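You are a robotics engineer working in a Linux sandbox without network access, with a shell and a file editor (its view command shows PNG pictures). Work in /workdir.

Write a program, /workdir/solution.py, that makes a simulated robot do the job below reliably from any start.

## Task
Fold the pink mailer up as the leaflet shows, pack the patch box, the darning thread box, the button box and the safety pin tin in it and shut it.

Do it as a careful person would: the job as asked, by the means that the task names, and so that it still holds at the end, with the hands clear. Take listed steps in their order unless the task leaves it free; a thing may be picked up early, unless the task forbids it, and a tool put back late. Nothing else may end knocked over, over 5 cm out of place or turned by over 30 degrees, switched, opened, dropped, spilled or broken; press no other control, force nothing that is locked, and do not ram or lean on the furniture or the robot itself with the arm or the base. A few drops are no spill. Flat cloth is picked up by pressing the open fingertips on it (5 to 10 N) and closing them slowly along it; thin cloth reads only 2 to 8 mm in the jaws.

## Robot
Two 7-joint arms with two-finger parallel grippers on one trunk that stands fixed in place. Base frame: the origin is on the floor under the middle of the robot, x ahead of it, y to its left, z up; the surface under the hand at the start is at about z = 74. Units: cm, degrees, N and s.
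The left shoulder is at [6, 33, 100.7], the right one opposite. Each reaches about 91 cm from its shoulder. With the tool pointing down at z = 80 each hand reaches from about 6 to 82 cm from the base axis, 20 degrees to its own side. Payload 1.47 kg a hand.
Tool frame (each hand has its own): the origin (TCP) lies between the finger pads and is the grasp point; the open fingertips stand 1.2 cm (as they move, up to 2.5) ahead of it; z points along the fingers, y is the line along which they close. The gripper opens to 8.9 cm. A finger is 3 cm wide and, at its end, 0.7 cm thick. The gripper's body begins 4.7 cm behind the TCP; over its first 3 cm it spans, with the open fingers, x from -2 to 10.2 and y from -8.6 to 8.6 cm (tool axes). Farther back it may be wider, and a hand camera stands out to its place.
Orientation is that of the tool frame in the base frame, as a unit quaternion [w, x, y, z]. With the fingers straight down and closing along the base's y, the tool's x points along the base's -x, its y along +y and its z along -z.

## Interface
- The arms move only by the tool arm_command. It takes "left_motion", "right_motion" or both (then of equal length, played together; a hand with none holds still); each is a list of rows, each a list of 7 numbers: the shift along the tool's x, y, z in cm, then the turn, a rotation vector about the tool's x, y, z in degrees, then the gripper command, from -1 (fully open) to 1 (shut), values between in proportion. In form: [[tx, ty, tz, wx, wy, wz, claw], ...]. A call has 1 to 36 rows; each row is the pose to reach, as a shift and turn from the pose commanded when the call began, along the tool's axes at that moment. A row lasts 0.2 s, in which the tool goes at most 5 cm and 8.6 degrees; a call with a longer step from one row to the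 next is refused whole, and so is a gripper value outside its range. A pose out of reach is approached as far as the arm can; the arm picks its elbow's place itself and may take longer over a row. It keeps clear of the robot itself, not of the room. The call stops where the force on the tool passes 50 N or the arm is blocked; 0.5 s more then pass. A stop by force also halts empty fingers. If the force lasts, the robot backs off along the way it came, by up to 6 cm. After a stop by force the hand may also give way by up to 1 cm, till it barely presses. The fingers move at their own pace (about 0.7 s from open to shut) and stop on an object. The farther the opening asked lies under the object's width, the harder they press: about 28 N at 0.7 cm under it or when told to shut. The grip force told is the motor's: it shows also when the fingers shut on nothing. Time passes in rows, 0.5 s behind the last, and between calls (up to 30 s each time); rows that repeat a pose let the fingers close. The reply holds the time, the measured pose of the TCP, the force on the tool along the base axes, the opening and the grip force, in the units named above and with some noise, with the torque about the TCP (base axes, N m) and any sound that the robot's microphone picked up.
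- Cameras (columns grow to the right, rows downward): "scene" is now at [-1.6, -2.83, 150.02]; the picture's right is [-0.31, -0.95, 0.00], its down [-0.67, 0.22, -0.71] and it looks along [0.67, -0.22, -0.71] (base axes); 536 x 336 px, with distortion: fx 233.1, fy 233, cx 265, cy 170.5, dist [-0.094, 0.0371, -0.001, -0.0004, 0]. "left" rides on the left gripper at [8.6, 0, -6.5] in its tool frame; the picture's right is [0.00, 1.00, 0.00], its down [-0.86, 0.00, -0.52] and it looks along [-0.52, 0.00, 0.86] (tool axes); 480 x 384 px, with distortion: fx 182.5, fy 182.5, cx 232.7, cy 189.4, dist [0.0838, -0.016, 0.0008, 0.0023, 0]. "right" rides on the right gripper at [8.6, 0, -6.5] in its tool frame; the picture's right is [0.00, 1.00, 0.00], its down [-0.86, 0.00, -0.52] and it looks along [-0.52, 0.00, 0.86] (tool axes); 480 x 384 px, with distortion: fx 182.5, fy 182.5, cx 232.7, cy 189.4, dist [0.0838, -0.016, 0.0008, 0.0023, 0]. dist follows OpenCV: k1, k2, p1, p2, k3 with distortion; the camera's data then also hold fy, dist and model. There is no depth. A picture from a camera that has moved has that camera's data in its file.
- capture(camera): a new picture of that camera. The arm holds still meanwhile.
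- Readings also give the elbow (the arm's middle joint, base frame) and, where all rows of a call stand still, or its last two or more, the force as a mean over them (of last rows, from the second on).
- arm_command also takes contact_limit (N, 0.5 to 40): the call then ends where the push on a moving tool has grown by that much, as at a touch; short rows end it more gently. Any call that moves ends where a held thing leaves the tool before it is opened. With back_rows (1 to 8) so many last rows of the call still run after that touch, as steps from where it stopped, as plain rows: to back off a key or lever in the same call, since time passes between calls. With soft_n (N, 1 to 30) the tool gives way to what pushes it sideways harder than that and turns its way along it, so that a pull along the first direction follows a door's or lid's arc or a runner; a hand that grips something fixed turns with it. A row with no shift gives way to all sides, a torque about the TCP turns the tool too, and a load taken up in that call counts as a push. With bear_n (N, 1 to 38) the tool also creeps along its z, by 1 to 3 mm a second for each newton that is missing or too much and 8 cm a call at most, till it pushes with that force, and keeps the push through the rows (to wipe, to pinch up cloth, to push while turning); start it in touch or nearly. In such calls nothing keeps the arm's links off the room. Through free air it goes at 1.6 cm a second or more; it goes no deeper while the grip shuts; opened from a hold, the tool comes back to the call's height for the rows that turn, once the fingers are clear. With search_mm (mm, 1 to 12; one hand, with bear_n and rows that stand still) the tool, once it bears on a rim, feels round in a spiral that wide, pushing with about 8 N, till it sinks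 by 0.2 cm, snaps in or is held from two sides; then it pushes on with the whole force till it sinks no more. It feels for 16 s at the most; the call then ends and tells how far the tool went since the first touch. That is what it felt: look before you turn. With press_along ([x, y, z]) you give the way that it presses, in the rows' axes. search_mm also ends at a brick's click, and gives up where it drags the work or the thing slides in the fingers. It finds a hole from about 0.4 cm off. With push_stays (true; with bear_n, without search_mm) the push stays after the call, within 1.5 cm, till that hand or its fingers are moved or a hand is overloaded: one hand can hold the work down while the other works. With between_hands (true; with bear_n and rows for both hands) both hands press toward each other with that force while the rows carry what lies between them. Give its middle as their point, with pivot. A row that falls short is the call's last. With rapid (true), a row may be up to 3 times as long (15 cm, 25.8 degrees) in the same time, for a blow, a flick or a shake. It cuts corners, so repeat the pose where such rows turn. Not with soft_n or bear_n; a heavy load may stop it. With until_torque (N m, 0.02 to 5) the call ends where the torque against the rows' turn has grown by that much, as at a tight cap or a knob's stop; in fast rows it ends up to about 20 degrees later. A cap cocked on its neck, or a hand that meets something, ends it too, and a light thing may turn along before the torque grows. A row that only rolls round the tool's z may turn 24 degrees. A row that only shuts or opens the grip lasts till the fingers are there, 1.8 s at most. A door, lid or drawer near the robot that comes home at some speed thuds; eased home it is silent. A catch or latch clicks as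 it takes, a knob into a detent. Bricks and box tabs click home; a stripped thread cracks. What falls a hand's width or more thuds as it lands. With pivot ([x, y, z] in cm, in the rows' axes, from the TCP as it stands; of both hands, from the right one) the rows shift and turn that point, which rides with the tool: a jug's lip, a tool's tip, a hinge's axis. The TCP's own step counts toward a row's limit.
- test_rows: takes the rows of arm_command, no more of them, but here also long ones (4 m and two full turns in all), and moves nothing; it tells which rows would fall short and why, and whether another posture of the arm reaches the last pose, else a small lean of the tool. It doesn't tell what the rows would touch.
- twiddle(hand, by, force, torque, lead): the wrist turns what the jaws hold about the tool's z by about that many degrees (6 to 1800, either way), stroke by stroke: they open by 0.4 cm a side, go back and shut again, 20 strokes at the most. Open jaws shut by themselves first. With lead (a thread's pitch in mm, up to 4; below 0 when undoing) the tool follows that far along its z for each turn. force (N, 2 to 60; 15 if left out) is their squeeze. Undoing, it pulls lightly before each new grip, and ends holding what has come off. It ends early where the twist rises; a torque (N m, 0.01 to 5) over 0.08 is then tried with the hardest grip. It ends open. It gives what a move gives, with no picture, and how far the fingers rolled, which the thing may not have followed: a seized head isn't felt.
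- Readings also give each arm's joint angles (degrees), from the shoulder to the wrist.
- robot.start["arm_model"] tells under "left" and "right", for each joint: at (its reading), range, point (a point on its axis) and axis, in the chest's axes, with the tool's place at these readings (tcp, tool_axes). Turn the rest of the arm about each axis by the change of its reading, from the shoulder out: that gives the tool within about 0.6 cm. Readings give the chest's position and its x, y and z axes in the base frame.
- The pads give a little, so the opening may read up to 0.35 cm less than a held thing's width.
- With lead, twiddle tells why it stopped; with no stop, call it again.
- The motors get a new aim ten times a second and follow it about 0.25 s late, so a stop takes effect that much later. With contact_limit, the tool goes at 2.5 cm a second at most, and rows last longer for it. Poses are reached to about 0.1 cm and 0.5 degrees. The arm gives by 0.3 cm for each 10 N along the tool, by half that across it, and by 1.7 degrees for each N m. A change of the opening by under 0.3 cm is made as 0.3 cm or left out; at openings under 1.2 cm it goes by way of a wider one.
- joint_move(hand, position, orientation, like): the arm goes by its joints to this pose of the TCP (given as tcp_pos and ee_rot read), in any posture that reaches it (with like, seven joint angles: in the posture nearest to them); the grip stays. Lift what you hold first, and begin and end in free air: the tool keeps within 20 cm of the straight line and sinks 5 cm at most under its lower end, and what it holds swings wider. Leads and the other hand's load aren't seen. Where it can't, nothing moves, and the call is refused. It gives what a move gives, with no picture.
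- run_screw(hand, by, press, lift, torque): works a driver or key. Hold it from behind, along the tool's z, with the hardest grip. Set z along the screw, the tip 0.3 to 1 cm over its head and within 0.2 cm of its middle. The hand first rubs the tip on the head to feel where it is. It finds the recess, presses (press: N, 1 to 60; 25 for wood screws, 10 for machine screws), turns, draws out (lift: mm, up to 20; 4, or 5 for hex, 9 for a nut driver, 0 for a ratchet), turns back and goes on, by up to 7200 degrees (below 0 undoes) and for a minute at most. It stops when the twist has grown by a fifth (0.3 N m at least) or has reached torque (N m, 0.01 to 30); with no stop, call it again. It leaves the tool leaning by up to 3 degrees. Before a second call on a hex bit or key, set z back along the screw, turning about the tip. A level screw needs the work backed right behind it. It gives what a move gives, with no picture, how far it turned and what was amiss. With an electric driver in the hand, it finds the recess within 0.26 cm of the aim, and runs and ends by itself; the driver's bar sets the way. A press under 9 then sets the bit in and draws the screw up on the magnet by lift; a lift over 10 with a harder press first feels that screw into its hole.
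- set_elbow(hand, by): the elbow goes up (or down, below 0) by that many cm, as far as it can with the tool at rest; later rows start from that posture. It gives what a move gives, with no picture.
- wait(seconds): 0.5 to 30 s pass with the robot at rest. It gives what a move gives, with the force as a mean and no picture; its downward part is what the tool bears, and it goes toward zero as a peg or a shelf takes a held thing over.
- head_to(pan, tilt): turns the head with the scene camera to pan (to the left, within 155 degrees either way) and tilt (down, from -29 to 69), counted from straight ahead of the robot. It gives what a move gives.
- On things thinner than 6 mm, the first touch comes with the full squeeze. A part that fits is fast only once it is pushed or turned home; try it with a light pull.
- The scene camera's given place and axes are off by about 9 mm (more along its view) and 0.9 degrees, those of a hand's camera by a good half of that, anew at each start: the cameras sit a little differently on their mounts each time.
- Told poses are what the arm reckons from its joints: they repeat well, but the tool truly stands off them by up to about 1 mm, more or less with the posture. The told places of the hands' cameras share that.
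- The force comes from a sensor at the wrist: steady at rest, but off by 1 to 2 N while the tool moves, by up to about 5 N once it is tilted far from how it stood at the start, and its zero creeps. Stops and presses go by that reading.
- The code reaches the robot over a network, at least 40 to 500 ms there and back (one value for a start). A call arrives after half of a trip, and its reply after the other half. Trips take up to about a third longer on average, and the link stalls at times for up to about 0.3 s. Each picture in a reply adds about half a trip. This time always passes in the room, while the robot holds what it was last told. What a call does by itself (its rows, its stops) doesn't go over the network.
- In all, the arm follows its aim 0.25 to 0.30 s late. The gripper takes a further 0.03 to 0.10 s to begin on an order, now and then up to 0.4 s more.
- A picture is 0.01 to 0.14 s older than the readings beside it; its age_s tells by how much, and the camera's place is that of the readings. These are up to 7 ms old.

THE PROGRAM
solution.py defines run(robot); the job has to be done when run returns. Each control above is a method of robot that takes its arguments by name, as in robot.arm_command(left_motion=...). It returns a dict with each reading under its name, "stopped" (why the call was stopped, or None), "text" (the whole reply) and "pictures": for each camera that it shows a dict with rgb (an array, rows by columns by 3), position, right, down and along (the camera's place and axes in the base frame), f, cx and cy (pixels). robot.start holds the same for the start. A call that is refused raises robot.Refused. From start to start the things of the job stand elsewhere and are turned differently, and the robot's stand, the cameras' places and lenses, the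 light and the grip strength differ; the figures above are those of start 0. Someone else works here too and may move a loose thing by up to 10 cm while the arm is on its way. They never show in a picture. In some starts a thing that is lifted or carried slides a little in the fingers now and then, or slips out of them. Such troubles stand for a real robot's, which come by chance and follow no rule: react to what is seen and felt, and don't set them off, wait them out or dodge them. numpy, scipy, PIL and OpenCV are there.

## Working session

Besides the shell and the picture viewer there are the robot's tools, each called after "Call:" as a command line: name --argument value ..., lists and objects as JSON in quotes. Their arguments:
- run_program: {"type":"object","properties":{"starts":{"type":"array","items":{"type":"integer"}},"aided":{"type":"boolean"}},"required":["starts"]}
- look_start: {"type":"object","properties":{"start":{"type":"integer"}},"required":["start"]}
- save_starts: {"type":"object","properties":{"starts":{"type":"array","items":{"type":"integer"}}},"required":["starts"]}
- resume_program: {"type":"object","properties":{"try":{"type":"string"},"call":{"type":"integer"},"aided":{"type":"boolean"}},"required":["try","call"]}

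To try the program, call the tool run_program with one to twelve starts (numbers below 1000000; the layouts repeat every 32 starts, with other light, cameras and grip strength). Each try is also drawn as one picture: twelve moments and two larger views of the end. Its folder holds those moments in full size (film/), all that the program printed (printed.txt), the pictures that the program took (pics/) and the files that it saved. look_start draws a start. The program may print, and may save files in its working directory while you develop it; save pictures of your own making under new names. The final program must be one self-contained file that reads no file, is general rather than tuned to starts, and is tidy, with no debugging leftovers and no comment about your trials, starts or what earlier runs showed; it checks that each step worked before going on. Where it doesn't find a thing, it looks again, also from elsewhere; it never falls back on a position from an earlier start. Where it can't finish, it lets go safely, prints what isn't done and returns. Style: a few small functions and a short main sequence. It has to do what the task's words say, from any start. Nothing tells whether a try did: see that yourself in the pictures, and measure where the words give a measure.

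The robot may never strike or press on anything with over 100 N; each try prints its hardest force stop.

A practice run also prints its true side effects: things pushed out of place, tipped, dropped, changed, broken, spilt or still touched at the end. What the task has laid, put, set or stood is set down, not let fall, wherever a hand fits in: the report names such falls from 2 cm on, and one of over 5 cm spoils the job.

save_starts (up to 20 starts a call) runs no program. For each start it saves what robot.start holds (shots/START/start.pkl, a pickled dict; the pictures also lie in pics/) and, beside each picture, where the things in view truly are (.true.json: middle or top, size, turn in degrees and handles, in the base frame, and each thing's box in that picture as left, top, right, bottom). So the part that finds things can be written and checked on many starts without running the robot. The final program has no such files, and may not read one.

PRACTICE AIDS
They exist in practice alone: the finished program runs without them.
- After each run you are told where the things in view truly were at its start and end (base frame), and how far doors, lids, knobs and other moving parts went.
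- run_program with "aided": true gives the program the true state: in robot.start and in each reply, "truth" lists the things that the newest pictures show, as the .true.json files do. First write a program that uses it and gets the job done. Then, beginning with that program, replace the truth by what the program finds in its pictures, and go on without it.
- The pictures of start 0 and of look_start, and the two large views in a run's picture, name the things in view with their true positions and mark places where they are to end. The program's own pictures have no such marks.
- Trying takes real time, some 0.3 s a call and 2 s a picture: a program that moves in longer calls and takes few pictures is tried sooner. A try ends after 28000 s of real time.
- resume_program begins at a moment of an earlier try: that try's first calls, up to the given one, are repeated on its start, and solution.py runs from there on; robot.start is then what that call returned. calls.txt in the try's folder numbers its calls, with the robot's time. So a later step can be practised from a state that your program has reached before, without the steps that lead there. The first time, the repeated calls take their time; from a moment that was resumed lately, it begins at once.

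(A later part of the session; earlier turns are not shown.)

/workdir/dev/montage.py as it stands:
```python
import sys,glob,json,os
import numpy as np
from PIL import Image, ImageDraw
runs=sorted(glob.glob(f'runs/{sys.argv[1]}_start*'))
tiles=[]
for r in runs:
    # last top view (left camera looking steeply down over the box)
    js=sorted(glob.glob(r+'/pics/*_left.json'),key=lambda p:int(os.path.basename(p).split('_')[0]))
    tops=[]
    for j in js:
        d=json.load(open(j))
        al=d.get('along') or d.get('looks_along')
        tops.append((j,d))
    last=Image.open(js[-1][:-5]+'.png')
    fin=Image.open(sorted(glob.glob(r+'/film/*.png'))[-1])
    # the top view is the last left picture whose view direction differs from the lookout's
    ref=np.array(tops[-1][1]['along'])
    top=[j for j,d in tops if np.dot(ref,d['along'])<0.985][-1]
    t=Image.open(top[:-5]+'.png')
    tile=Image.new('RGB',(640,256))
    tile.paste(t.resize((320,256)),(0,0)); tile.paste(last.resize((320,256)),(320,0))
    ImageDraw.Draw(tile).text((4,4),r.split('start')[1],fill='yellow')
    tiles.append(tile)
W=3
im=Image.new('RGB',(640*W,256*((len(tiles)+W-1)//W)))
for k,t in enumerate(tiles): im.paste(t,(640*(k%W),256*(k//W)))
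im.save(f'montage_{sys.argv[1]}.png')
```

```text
truly, at the start (base frame, cm): pink mailer middle [51.8, -10.0, 74.1], turned -90.0 degrees; patch box middle [62.0, 20.5, 74.8], turned 78.0 degrees; pink mailer inside top [52.2, -10.0, 74.3], turned -90.0 degrees; darning thread box middle [51.5, -51.9, 74.8], turned 149.0 degrees; button box middle [51.7, 23.3, 74.8], turned 98.0 degrees; safety pin tin middle [62.6, -38.9, 74.8], turned 93.0 degrees; pink mailer right front ear middle [43.0, -21.3, 74.1], turned to -0.0 degrees (shut 90.0, open 0.0); pink mailer right inner wall middle [51.8, -31.5, 74.1], turned to 0.0 degrees (shut 90.0, open 0.0); pink mailer right wall top middle [51.8, -27.4, 74.1], turned to 0.0 degrees (shut 90.0, open 0.0); pink mailer right outer wall middle [51.8, -23.2, 74.1], turned to -0.0 degrees (shut 90.0, open 0.0); pink mailer front wall middle [42.8, -10.0, 74.1], turned to -0.0 degrees (shut 90.0, open 0.0); pink mailer right back ear middle [60.7, -21.3, 74.1], turned to 0.0 degrees (shut 90.0, open 0.0); pink mailer left front ear middle [42.9, 1.3, 74.1], turned to -0.0 degrees (shut 90.0, open 0.0); pink mailer left outer wall middle [51.8, 3.2, 74.1], turned to -0.0 degrees (shut 90.0, open 0.0); pink mailer left wall top middle [51.8, 7.4, 74.1], turned to 0.0 degrees (shut 90.0, open 0.0); pink mailer left inner wall middle [51.8, 11.5, 74.1], turned to 0.0 degrees (shut 90.0, open 0.0)
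truly, at the end (base frame, cm): pink mailer right wall top middle [44.9, -19.8, 81.9], turned to 87.9 degrees (shut 90.0, open 0.0); pink mailer left wall top middle [45.0, -1.8, 81.9], turned to 86.6 degrees (shut 90.0, open 0.0); pink mailer right front ear middle [42.0, -19.8, 77.9], turned to 89.5 degrees (shut 90.0, open 0.0); pink mailer right outer wall middle [44.9, -20.2, 78.0], turned to 89.7 degrees (shut 90.0, open 0.0); pink mailer right lid wing middle [45.1, -18.9, 78.8], turned to 92.4 degrees (shut 90.0, open 0.0); pink mailer right inner wall middle [44.9, -19.4, 78.1], turned to 91.6 degrees (shut 90.0, open 0.0); pink mailer left outer wall middle [45.0, -1.5, 78.0], turned to 89.7 degrees (shut 90.0, open 0.0); pink mailer left lid wing middle [45.2, -2.7, 78.8], turned to 92.2 degrees (shut 90.0, open 0.0); pink mailer left inner wall middle [45.0, -2.2, 78.1], turned to 92.8 degrees (shut 90.0, open 0.0); pink mailer lid middle [44.9, -10.8, 81.6], turned to 91.5 degrees (shut 90.0, open 0.0); pink mailer front wall middle [39.7, -10.8, 78.0], turned to 89.3 degrees (shut 90.0, open 0.0); pink mailer tuck flap middle [40.0, -10.8, 77.9], turned to 88.2 degrees (shut 90.0, open 0.0); pink mailer back wall middle [50.0, -10.8, 78.0], turned to 91.0 degrees (shut 90.0, open 0.0)
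truly, parts that move: pink mailer right front ear turns from 90 (shut) to 0 (open) degrees: -0 at the start, -24.9 to 150 on the way, 89.5 at the end; pink mailer right inner wall turns from 90 (shut) to 0 (open) degrees: 0 at the start, 0 to 108.3 on the way, 91.6 at the end; pink mailer right wall top turns from 90 (shut) to 0 (open) degrees: 0 at the start, -1 to 98 on the way, 87.9 at the end; pink mailer right outer wall turns from 90 (shut) to 0 (open) degrees: -0 at the start, -0 to 90.3 on the way, 89.7 at the end; pink mailer front wall turns from 90 (shut) to 0 (open) degrees: -0 at the start, -0.7 to 147.2 on the way, 89.3 at the end; pink mailer right back ear turns from 90 (shut) to 0 (open) degrees: 0 at the start, -67.3 to 145.1 on the way, 89.5 at the end; pink mailer left front ear turns from 90 (shut) to 0 (open) degrees: -0 at the start, -24.9 to 149.5 on the way, 89.5 at the end; pink mailer left outer wall turns from 90 (shut) to 0 (open) degrees: -0 at the start, -0 to 90.3 on the way, 89.7 at the end
The mailer is folded, packed and shut.

start 4007: the program ran to its end; ended at 941 s after 429 calls; force stops 0; side effects: none; picture: runs/096_start4007/film.png
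truly, at the start (base frame, cm): pink mailer middle [56.8, 2.1, 74.1], turned -89.0 degrees; patch box middle [67.0, 30.9, 74.8], turned 92.0 degrees; pink mailer inside top [57.2, 2.1, 74.3], turned -89.0 degrees; darning thread box middle [57.6, -36.7, 74.8], turned 86.0 degrees; button box middle [55.1, 35.6, 74.8], turned 15.0 degrees; safety pin tin middle [68.9, -39.7, 74.8], turned 98.0 degrees; pink mailer left front ear middle [47.8, 13.3, 74.1], turned to -0.0 degrees (shut 90.0, open 0.0); pink mailer front wall middle [47.8, 2.0, 74.1], turned to -0.0 degrees (shut 90.0, open 0.0); pink mailer left outer wall middle [56.6, 15.3, 74.1], turned to -0.0 degrees (shut 90.0, open 0.0); pink mailer left wall top middle [56.6, 19.5, 74.1], turned to 0.0 degrees (shut 90.0, open 0.0); pink mailer left inner wall middle [56.5, 23.6, 74.1], turned to 0.0 degrees (shut 90.0, open 0.0); pink mailer right front ear middle [48.0, -9.3, 74.1], turned to -0.0 degrees (shut 90.0, open 0.0); pink mailer left back ear middle [65.5, 13.5, 74.1], turned to 0.0 degrees (shut 90.0, open 0.0); pink mailer right inner wall middle [57.0, -19.4, 74.1], turned to 0.0 degrees (shut 90.0, open 0.0); pink mailer right wall top middle [56.9, -15.3, 74.1], turned to 0.0 degrees (shut 90.0, open 0.0); pink mailer right outer wall middle [56.9, -11.1, 74.1], turned to -0.0 degrees (shut 90.0, open 0.0)
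truly, at the end (base frame, cm): pink mailer right wall top middle [51.1, -11.6, 81.9], turned to 88.6 degrees (shut 90.0, open 0.0); pink mailer left wall top middle [50.9, 6.4, 81.9], turned to 88.3 degrees (shut 90.0, open 0.0); pink mailer right outer wall middle [51.1, -11.9, 78.0], turned to 89.7 degrees (shut 90.0, open 0.0); pink mailer right lid wing middle [51.3, -10.6, 78.9], turned to 93.1 degrees (shut 90.0, open 0.0); pink mailer left outer wall middle [50.9, 6.8, 78.0], turned to 89.7 degrees (shut 90.0, open 0.0); pink mailer left lid wing middle [51.2, 5.5, 78.9], turned to 92.5 degrees (shut 90.0, open 0.0); pink mailer lid middle [51.0, -2.6, 81.7], turned to 90.8 degrees (shut 90.0, open 0.0); pink mailer front wall middle [45.8, -2.6, 78.0], turned to 89.3 degrees (shut 90.0, open 0.0); pink mailer tuck flap middle [46.1, -2.6, 78.0], turned to 88.9 degrees (shut 90.0, open 0.0); pink mailer back wall middle [56.1, -2.5, 78.0], turned to 91.0 degrees (shut 90.0, open 0.0)
truly, parts that move: pink mailer left front ear turns from 90 (shut) to 0 (open) degrees: -0 at the start, -27.8 to 148.1 on the way, 89.5 at the end; pink mailer front wall turns from 90 (shut) to 0 (open) degrees: -0 at the start, -0.1 to 148.5 on the way, 89.3 at the end; pink mailer left outer wall turns from 90 (shut) to 0 (open) degrees: -0 at the start, -0 to 90.3 on the way, 89.7 at the end; pink mailer left wall top turns from 90 (shut) to 0 (open) degrees: 0 at the start, 0 to 97.7 on the way, 88.3 at the end; pink mailer left inner wall turns from 90 (shut) to 0 (open) degrees: 0 at the start, 0 to 110.6 on the way, 91.2 at the end; pink mailer right front ear turns from 90 (shut) to 0 (open) degrees: -0 at the start, -27.8 to 150.5 on the way, 89.5 at the end; pink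 mailer left back ear turns from 90 (shut) to 0 (open) degrees: 0 at the start, -69.6 to 147.6 on the way, 89.5 at the end; pink mailer right inner wall turns from 90 (shut) to 0 (open) degrees: 0 at the start, 0 to 98.8 on the way, 90.8 at the end
The mailer is folded, packed and shut.

start 4008: the program ran to its end; ended at 912 s after 426 calls; force stops 0; side effects: none; picture: runs/096_start4008/film.png
truly, at the start (base frame, cm): pink mailer middle [52.8, -9.2, 74.1], turned -67.0 degrees; patch box middle [62.5, 29.8, 74.8], turned 28.0 degrees; pink mailer inside top [53.1, -9.0, 74.3], turned -67.0 degrees; darning thread box middle [46.7, -41.0, 74.8], turned 103.0 degrees; button box middle [46.0, 34.3, 74.8], turned 72.0 degrees; safety pin tin middle [61.1, -39.0, 74.8], turned -25.0 degrees; pink mailer left inner wall middle [44.4, 10.6, 74.1], turned to 0.0 degrees (shut 90.0, open 0.0); pink mailer left wall top middle [46.0, 6.9, 74.1], turned to 0.0 degrees (shut 90.0, open 0.0); pink mailer left outer wall middle [47.6, 3.0, 74.1], turned to -0.0 degrees (shut 90.0, open 0.0); pink mailer left back ear middle [56.5, 4.7, 74.1], turned to 0.0 degrees (shut 90.0, open 0.0); pink mailer left front ear middle [40.2, -2.2, 74.1], turned to -0.0 degrees (shut 90.0, open 0.0); pink mailer left lid wing middle [64.8, 7.9, 74.1], turned to 0.0 degrees (shut 90.0, open 0.0); pink mailer right front ear middle [49.0, -23.0, 74.1], turned to -0.0 degrees (shut 90.0, open 0.0); pink mailer front wall middle [44.5, -12.7, 74.1], turned to 0.0 degrees (shut 90.0, open 0.0); pink mailer back wall middle [61.1, -5.6, 74.1], turned to -0.0 degrees (shut 90.0, open 0.0); pink mailer right outer wall middle [57.9, -21.3, 74.1], turned to -0.0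 degrees (shut 90.0, open 0.0)
truly, at the end (base frame, cm): pink mailer right wall top middle [46.5, -14.3, 81.9], turned to 88.4 degrees (shut 90.0, open 0.0); pink mailer left wall top middle [48.0, 3.7, 81.9], turned to 85.9 degrees (shut 90.0, open 0.0); pink mailer right outer wall middle [46.5, -14.6, 78.0], turned to 89.7 degrees (shut 90.0, open 0.0); pink mailer right lid wing middle [46.9, -13.4, 78.8], turned to 91.5 degrees (shut 90.0, open 0.0); pink mailer right inner wall middle [46.5, -13.9, 78.1], turned to 91.1 degrees (shut 90.0, open 0.0); pink mailer left outer wall middle [48.0, 4.0, 78.0], turned to 89.7 degrees (shut 90.0, open 0.0); pink mailer left lid wing middle [48.2, 2.7, 78.8], turned to 92.1 degrees (shut 90.0, open 0.0); pink mailer left inner wall middle [47.9, 3.3, 78.1], turned to 93.6 degrees (shut 90.0, open 0.0); pink mailer lid middle [47.3, -5.3, 81.6], turned to 91.4 degrees (shut 90.0, open 0.0); pink mailer front wall middle [42.1, -4.9, 78.0], turned to 89.3 degrees (shut 90.0, open 0.0); pink mailer tuck flap middle [42.4, -4.9, 77.9], turned to 88.2 degrees (shut 90.0, open 0.0); pink mailer back wall middle [52.3, -5.7, 78.0], turned to 91.0 degrees (shut 90.0, open 0.0)
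truly, parts that move: pink mailer left inner wall turns from 90 (shut) to 0 (open) degrees: 0 at the start, -0.1 to 110.2 on the way, 93.6 at the end; pink mailer left wall top turns from 90 (shut) to 0 (open) degrees: 0 at the start, 0 to 92.5 on the way, 85.9 at the end; pink mailer left outer wall turns from 90 (shut) to 0 (open) degrees: -0 at the start, -0 to 90.3 on the way, 89.7 at the end; pink mailer left back ear turns from 90 (shut) to 0 (open) degrees: 0 at the start, -68.9 to 142.8 on the way, 89.5 at the end; pink mailer left front ear turns from 90 (shut) to 0 (open) degrees: -0 at the start, -26.2 to 154.4 on the way, 89.5 at the end; pink mailer left lid wing turns from 90 (shut) to 0 (open) degrees: 0 at the start, 0 to 160.2 on the way, 92.1 at the end; pink mailer right front ear turns from 90 (shut) to 0 (open) degrees: -0 at the start, -26.2 to 145.1 on the way, 89.5 at the end; pink mailer front wall turns from 90 (shut) to 0 (open) degrees: 0 at the start, -0.1 to 147.8 on the way, 89.3 at the end
The mailer is folded, packed and shut.

start 4009: the program ran to its end; ended at 821 s after 417 calls; force stops 0; side effects: none; picture: runs/096_start4009/film.png
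truly, at the start (base frame, cm): pink mailer middle [51.8, 10.0, 74.1], turned -90.0 degrees; patch box middle [64.0, 49.4, 74.8], turned -63.0 degrees; pink mailer inside top [52.2, 10.0, 74.3], turned -90.0 degrees; darning thread box middle [46.7, -27.6, 74.8], turned -97.0 degrees; button box middle [50.3, 41.7, 74.8], turned -167.0 degrees; safety pin tin middle [57.9, -24.0, 74.8], turned -49.0 degrees; pink mailer left inner wall middle [51.8, 31.5, 74.1], turned to 0.0 degrees (shut 90.0, open 0.0); pink mailer left wall top middle [51.8, 27.4, 74.1], turned to 0.0 degrees (shut 90.0, open 0.0); pink mailer left outer wall middle [51.8, 23.2, 74.1], turned to -0.0 degrees (shut 90.0, open 0.0); pink mailer right inner wall middle [51.8, -11.5, 74.1], turned to 0.0 degrees (shut 90.0, open 0.0); pink mailer left front ear middle [42.9, 21.3, 74.1], turned to -0.0 degrees (shut 90.0, open 0.0); pink mailer right wall top middle [51.8, -7.4, 74.1], turned to 0.0 degrees (shut 90.0, open 0.0); pink mailer right front ear middle [42.9, -1.3, 74.1], turned to -0.0 degrees (shut 90.0, open 0.0); pink mailer right outer wall middle [51.8, -3.2, 74.1], turned to -0.0 degrees (shut 90.0, open 0.0); pink mailer left back ear middle [60.7, 21.3, 74.1], turned to 0.0 degrees (shut 90.0, open 0.0); pink mailer right back ear middle [60.7, -1.3, 74.1], turned to 0.0 degrees (shut 90.0, open 0.0)
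truly, at the end (base frame, cm): pink mailer right wall top middle [45.7, -0.3, 81.9], turned to 89.7 degrees (shut 90.0, open 0.0); pink mailer left wall top middle [45.7, 17.8, 81.8], turned to 90.6 degrees (shut 90.0, open 0.0); pink mailer right outer wall middle [45.7, -0.6, 78.0], turned to 89.7 degrees (shut 90.0, open 0.0); pink mailer right lid wing middle [46.0, 0.6, 78.8], turned to 91.6 degrees (shut 90.0, open 0.0); pink mailer right inner wall middle [45.7, 0.1, 78.1], turned to 89.8 degrees (shut 90.0, open 0.0); pink mailer left outer wall middle [45.7, 18.1, 78.0], turned to 89.7 degrees (shut 90.0, open 0.0); pink mailer left lid wing middle [46.0, 16.9, 78.8], turned to 91.3 degrees (shut 90.0, open 0.0); pink mailer lid middle [45.7, 8.7, 81.6], turned to 91.5 degrees (shut 90.0, open 0.0); pink mailer front wall middle [40.5, 8.7, 78.0], turned to 89.3 degrees (shut 90.0, open 0.0); pink mailer tuck flap middle [40.8, 8.7, 77.9], turned to 88.2 degrees (shut 90.0, open 0.0); pink mailer back wall middle [50.8, 8.7, 78.0], turned to 91.0 degrees (shut 90.0, open 0.0)
truly, parts that move: pink mailer left inner wall turns from 90 (shut) to 0 (open) degrees: 0 at the start, 0 to 109 on the way, 88.9 at the end; pink mailer left wall top turns from 90 (shut) to 0 (open) degrees: 0 at the start, 0 to 97.4 on the way, 90.6 at the end; pink mailer left outer wall turns from 90 (shut) to 0 (open) degrees: -0 at the start, -0 to 90.3 on the way, 89.7 at the end; pink mailer right inner wall turns from 90 (shut) to 0 (open) degrees: 0 at the start, 0 to 109.8 on the way, 89.8 at the end; pink mailer left front ear turns from 90 (shut) to 0 (open) degrees: -0 at the start, -27.4 to 149.6 on the way, 89.5 at the end; pink mailer right wall top turns from 90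 (shut) to 0 (open) degrees: 0 at the start, -0.9 to 97.9 on the way, 89.7 at the end; pink mailer right front ear turns from 90 (shut) to 0 (open) degrees: -0 at the start, -27.4 to 148.1 on the way, 89.5 at the end; pink mailer right outer wall turns from 90 (shut) to 0 (open) degrees: -0 at the start, -0 to 90.3 on the way, 89.7 at the end
The mailer is folded, packed and shut.

start 4010: the program ran to its end; ended at 1102 s after 471 calls; force stops 0; side effects: none; picture: runs/096_start4010/film.png
truly, at the start (base frame, cm): pink mailer middle [63.2, -5.9, 74.1], turned 21.0 degrees; patch box middle [69.2, 37.5, 74.8], turned 140.0 degrees; pink mailer inside top [63.0, -5.5, 74.3], turned 21.0 degrees; darning thread box middle [51.2, -31.4, 74.8], turned -28.0 degrees; button box middle [58.6, 36.3, 74.8], turned -165.0 degrees; safety pin tin middle [64.1, -32.3, 74.8], turned -32.0 degrees; pink mailer left front ear middle [55.8, -18.1, 74.1], turned to -0.0 degrees (shut 90.0, open 0.0); pink mailer front wall middle [66.4, -14.2, 74.1], turned to 0.0 degrees (shut 90.0, open 0.0); pink mailer left outer wall middle [50.8, -10.5, 74.1], turned to -0.0 degrees (shut 90.0, open 0.0); pink mailer left wall top middle [46.9, -12.0, 74.1], turned to 0.0 degrees (shut 90.0, open 0.0); pink mailer left inner wall middle [43.1, -13.5, 74.1], turned to 0.0 degrees (shut 90.0, open 0.0); pink mailer tuck flap middle [53.8, 18.7, 74.1], turned to -0.0 degrees (shut 90.0, open 0.0); pink mailer left lid wing middle [46.6, 6.8, 74.1], turned to 0.0 degrees (shut 90.0, open 0.0); pink mailer right front ear middle [76.9, -10.1, 74.1], turned to -0.0 degrees (shut 90.0, open 0.0); pink mailer left back ear middle [49.5, -1.6, 74.1], turned to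 0.0 degrees (shut 90.0, open 0.0); pink mailer lid middle [56.8, 10.8, 74.1], turned to -0.0 degrees (shut 90.0, open 0.0)
truly, at the end (base frame, cm): pink mailer right wall top middle [49.2, -6.1, 81.9], turned to 87.3 degrees (shut 90.0, open 0.0); pink mailer left wall top middle [50.2, 11.9, 81.9], turned to 86.5 degrees (shut 90.0, open 0.0); pink mailer right outer wall middle [49.2, -6.4, 78.0], turned to 89.7 degrees (shut 90.0, open 0.0); pink mailer right lid wing middle [49.6, -5.2, 78.8], turned to 92.4 degrees (shut 90.0, open 0.0); pink mailer right inner wall middle [49.3, -5.7, 78.1], turned to 92.2 degrees (shut 90.0, open 0.0); pink mailer left outer wall middle [50.2, 12.3, 78.0], turned to 89.7 degrees (shut 90.0, open 0.0); pink mailer left lid wing middle [50.4, 10.9, 78.8], turned to 93.4 degrees (shut 90.0, open 0.0); pink mailer left inner wall middle [50.2, 11.6, 78.1], turned to 92.9 degrees (shut 90.0, open 0.0); pink mailer lid middle [49.7, 2.9, 81.7], turned to 91.2 degrees (shut 90.0, open 0.0); pink mailer front wall middle [44.5, 3.2, 78.0], turned to 89.3 degrees (shut 90.0, open 0.0); pink mailer tuck flap middle [44.8, 3.2, 78.0], turned to 88.4 degrees (shut 90.0, open 0.0); pink mailer back wall middle [54.8, 2.7, 78.0], turned to 91.0 degrees (shut 90.0, open 0.0)
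truly, parts that move: pink mailer left front ear turns from 90 (shut) to 0 (open) degrees: -0 at the start, -24.8 to 146.7 on the way, 89.5 at the end; pink mailer front wall turns from 90 (shut) to 0 (open) degrees: 0 at the start, -0.1 to 147.2 on the way, 89.3 at the end; pink mailer left outer wall turns from 90 (shut) to 0 (open) degrees: -0 at the start, -0 to 90.3 on the way, 89.7 at the end; pink mailer left wall top turns from 90 (shut) to 0 (open) degrees: 0 at the start, 0 to 97.5 on the way, 86.5 at the end; pink mailer left inner wall turns from 90 (shut) to 0 (open) degrees: 0 at the start, 0 to 109.7 on the way, 92.9 at the end; pink mailer tuck flap turns from 90 (shut) to 0 (open) degrees: -0 at the start, -0 to 129.2 on the way, 88.4 at the end; pink mailer left lid wing turns from 90 (shut) to 0 (open) degrees: 0 at the start, 0 to 162.7 on the way, 93.4 at the end; pink mailer right front ear turns from 90 (shut) to 0 (open) degrees: -0 at the start, -24.8 to 149.9 on the way, 89.5 at the end
The mailer is folded, packed and shut.

start 4011: the program ran to its end; ended at 885 s after 420 calls; force stops 0; side effects: none; picture: runs/096_start4011/film.png
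truly, at the start (base frame, cm): pink mailer middle [51.9, -3.1, 74.1], turned -94.0 degrees; patch box middle [59.3, 35.9, 74.8], turned 36.0 degrees; pink mailer inside top [52.3, -3.1, 74.3], turned -94.0 degrees; darning thread box middle [51.4, -37.2, 74.8], turned 140.0 degrees; button box middle [48.5, 31.4, 74.8], turned 149.0 degrees; safety pin tin middle [63.1, -39.1, 74.8], turned -49.0 degrees; pink mailer right inner wall middle [50.3, -24.5, 74.1], turned to 0.0 degrees (shut 90.0, open 0.0); pink mailer left front ear middle [43.9, 8.8, 74.1], turned to -0.0 degrees (shut 90.0, open 0.0); pink mailer right wall top middle [50.6, -20.4, 74.1], turned to 0.0 degrees (shut 90.0, open 0.0); pink mailer left inner wall middle [53.4, 18.4, 74.1], turned to 0.0 degrees (shut 90.0, open 0.0); pink mailer left wall top middle [53.1, 14.3, 74.1], turned to 0.0 degrees (shut 90.0, open 0.0); pink mailer left outer wall middle [52.8, 10.1, 74.1], turned to -0.0 degrees (shut 90.0, open 0.0); pink mailer right outer wall middle [50.9, -16.2, 74.1], turned to -0.0 degrees (shut 90.0, open 0.0); pink mailer right front ear middle [42.2, -13.7, 74.1], turned to -0.0 degrees (shut 90.0, open 0.0); pink mailer right back ear middle [59.9, -14.9, 74.1], turned to 0.0 degrees (shut 90.0, open 0.0); pink mailer front wall middle [42.9, -2.4, 74.1], turned to -0.0 degrees (shut 90.0, open 0.0)
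truly, at the end (base frame, cm): pink mailer right wall top middle [45.1, -11.7, 81.9], turned to 87.7 degrees (shut 90.0, open 0.0); pink mailer left wall top middle [45.8, 6.3, 81.9], turned to 86.0 degrees (shut 90.0, open 0.0); pink mailer right outer wall middle [45.1, -12.1, 78.0], turned to 89.7 degrees (shut 90.0, open 0.0); pink mailer right lid wing middle [45.4, -10.8, 78.8], turned to 92.4 degrees (shut 90.0, open 0.0); pink mailer right inner wall middle [45.1, -11.3, 78.1], turned to 91.7 degrees (shut 90.0, open 0.0); pink mailer left outer wall middle [45.8, 6.6, 78.0], turned to 89.7 degrees (shut 90.0, open 0.0); pink mailer left lid wing middle [46.0, 5.4, 78.8], turned to 92.1 degrees (shut 90.0, open 0.0); pink mailer left inner wall middle [45.8, 5.9, 78.1], turned to 93.4 degrees (shut 90.0, open 0.0); pink mailer lid middle [45.5, -2.7, 81.6], turned to 91.4 degrees (shut 90.0, open 0.0); pink mailer front wall middle [40.2, -2.5, 78.0], turned to 89.3 degrees (shut 90.0, open 0.0); pink mailer tuck flap middle [40.5, -2.5, 77.9], turned to 88.3 degrees (shut 90.0, open 0.0); pink mailer back wall middle [50.5, -2.9, 78.0], turned to 91.0 degrees (shut 90.0, open 0.0)
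truly, parts that move: pink mailer right inner wall turns from 90 (shut) to 0 (open) degrees: 0 at the start, 0 to 108.3 on the way, 91.7 at the end; pink mailer left front ear turns from 90 (shut) to 0 (open) degrees: -0 at the start, -24.6 to 151 on the way, 89.5 at the end; pink mailer right wall top turns from 90 (shut) to 0 (open) degrees: 0 at the start, -1 to 98 on the way, 87.7 at the end; pink mailer left inner wall turns from 90 (shut) to 0 (open) degrees: 0 at the start, -0.1 to 109.8 on the way, 93.4 at the end; pink mailer left wall top turns from 90 (shut) to 0 (open) degrees: 0 at the start, 0 to 93.6 on the way, 86 at the end; pink mailer left outer wall turns from 90 (shut) to 0 (open) degrees: -0 at the start, -0 to 90.3 on the way, 89.7 at the end; pink mailer right outer wall turns from 90 (shut) to 0 (open) degrees: -0 at the start, -0 to 90.2 on the way, 89.7 at the end; pink mailer right front ear turns from 90 (shut) to 0 (open) degrees: -0 at the start, -24.6 to 150.5 on the way, 89.5 at the end
The mailer is folded, packed and shut.
```

```bash
cd /workdir && python3 dev/montage.py 096
```

```text
(no output)
```

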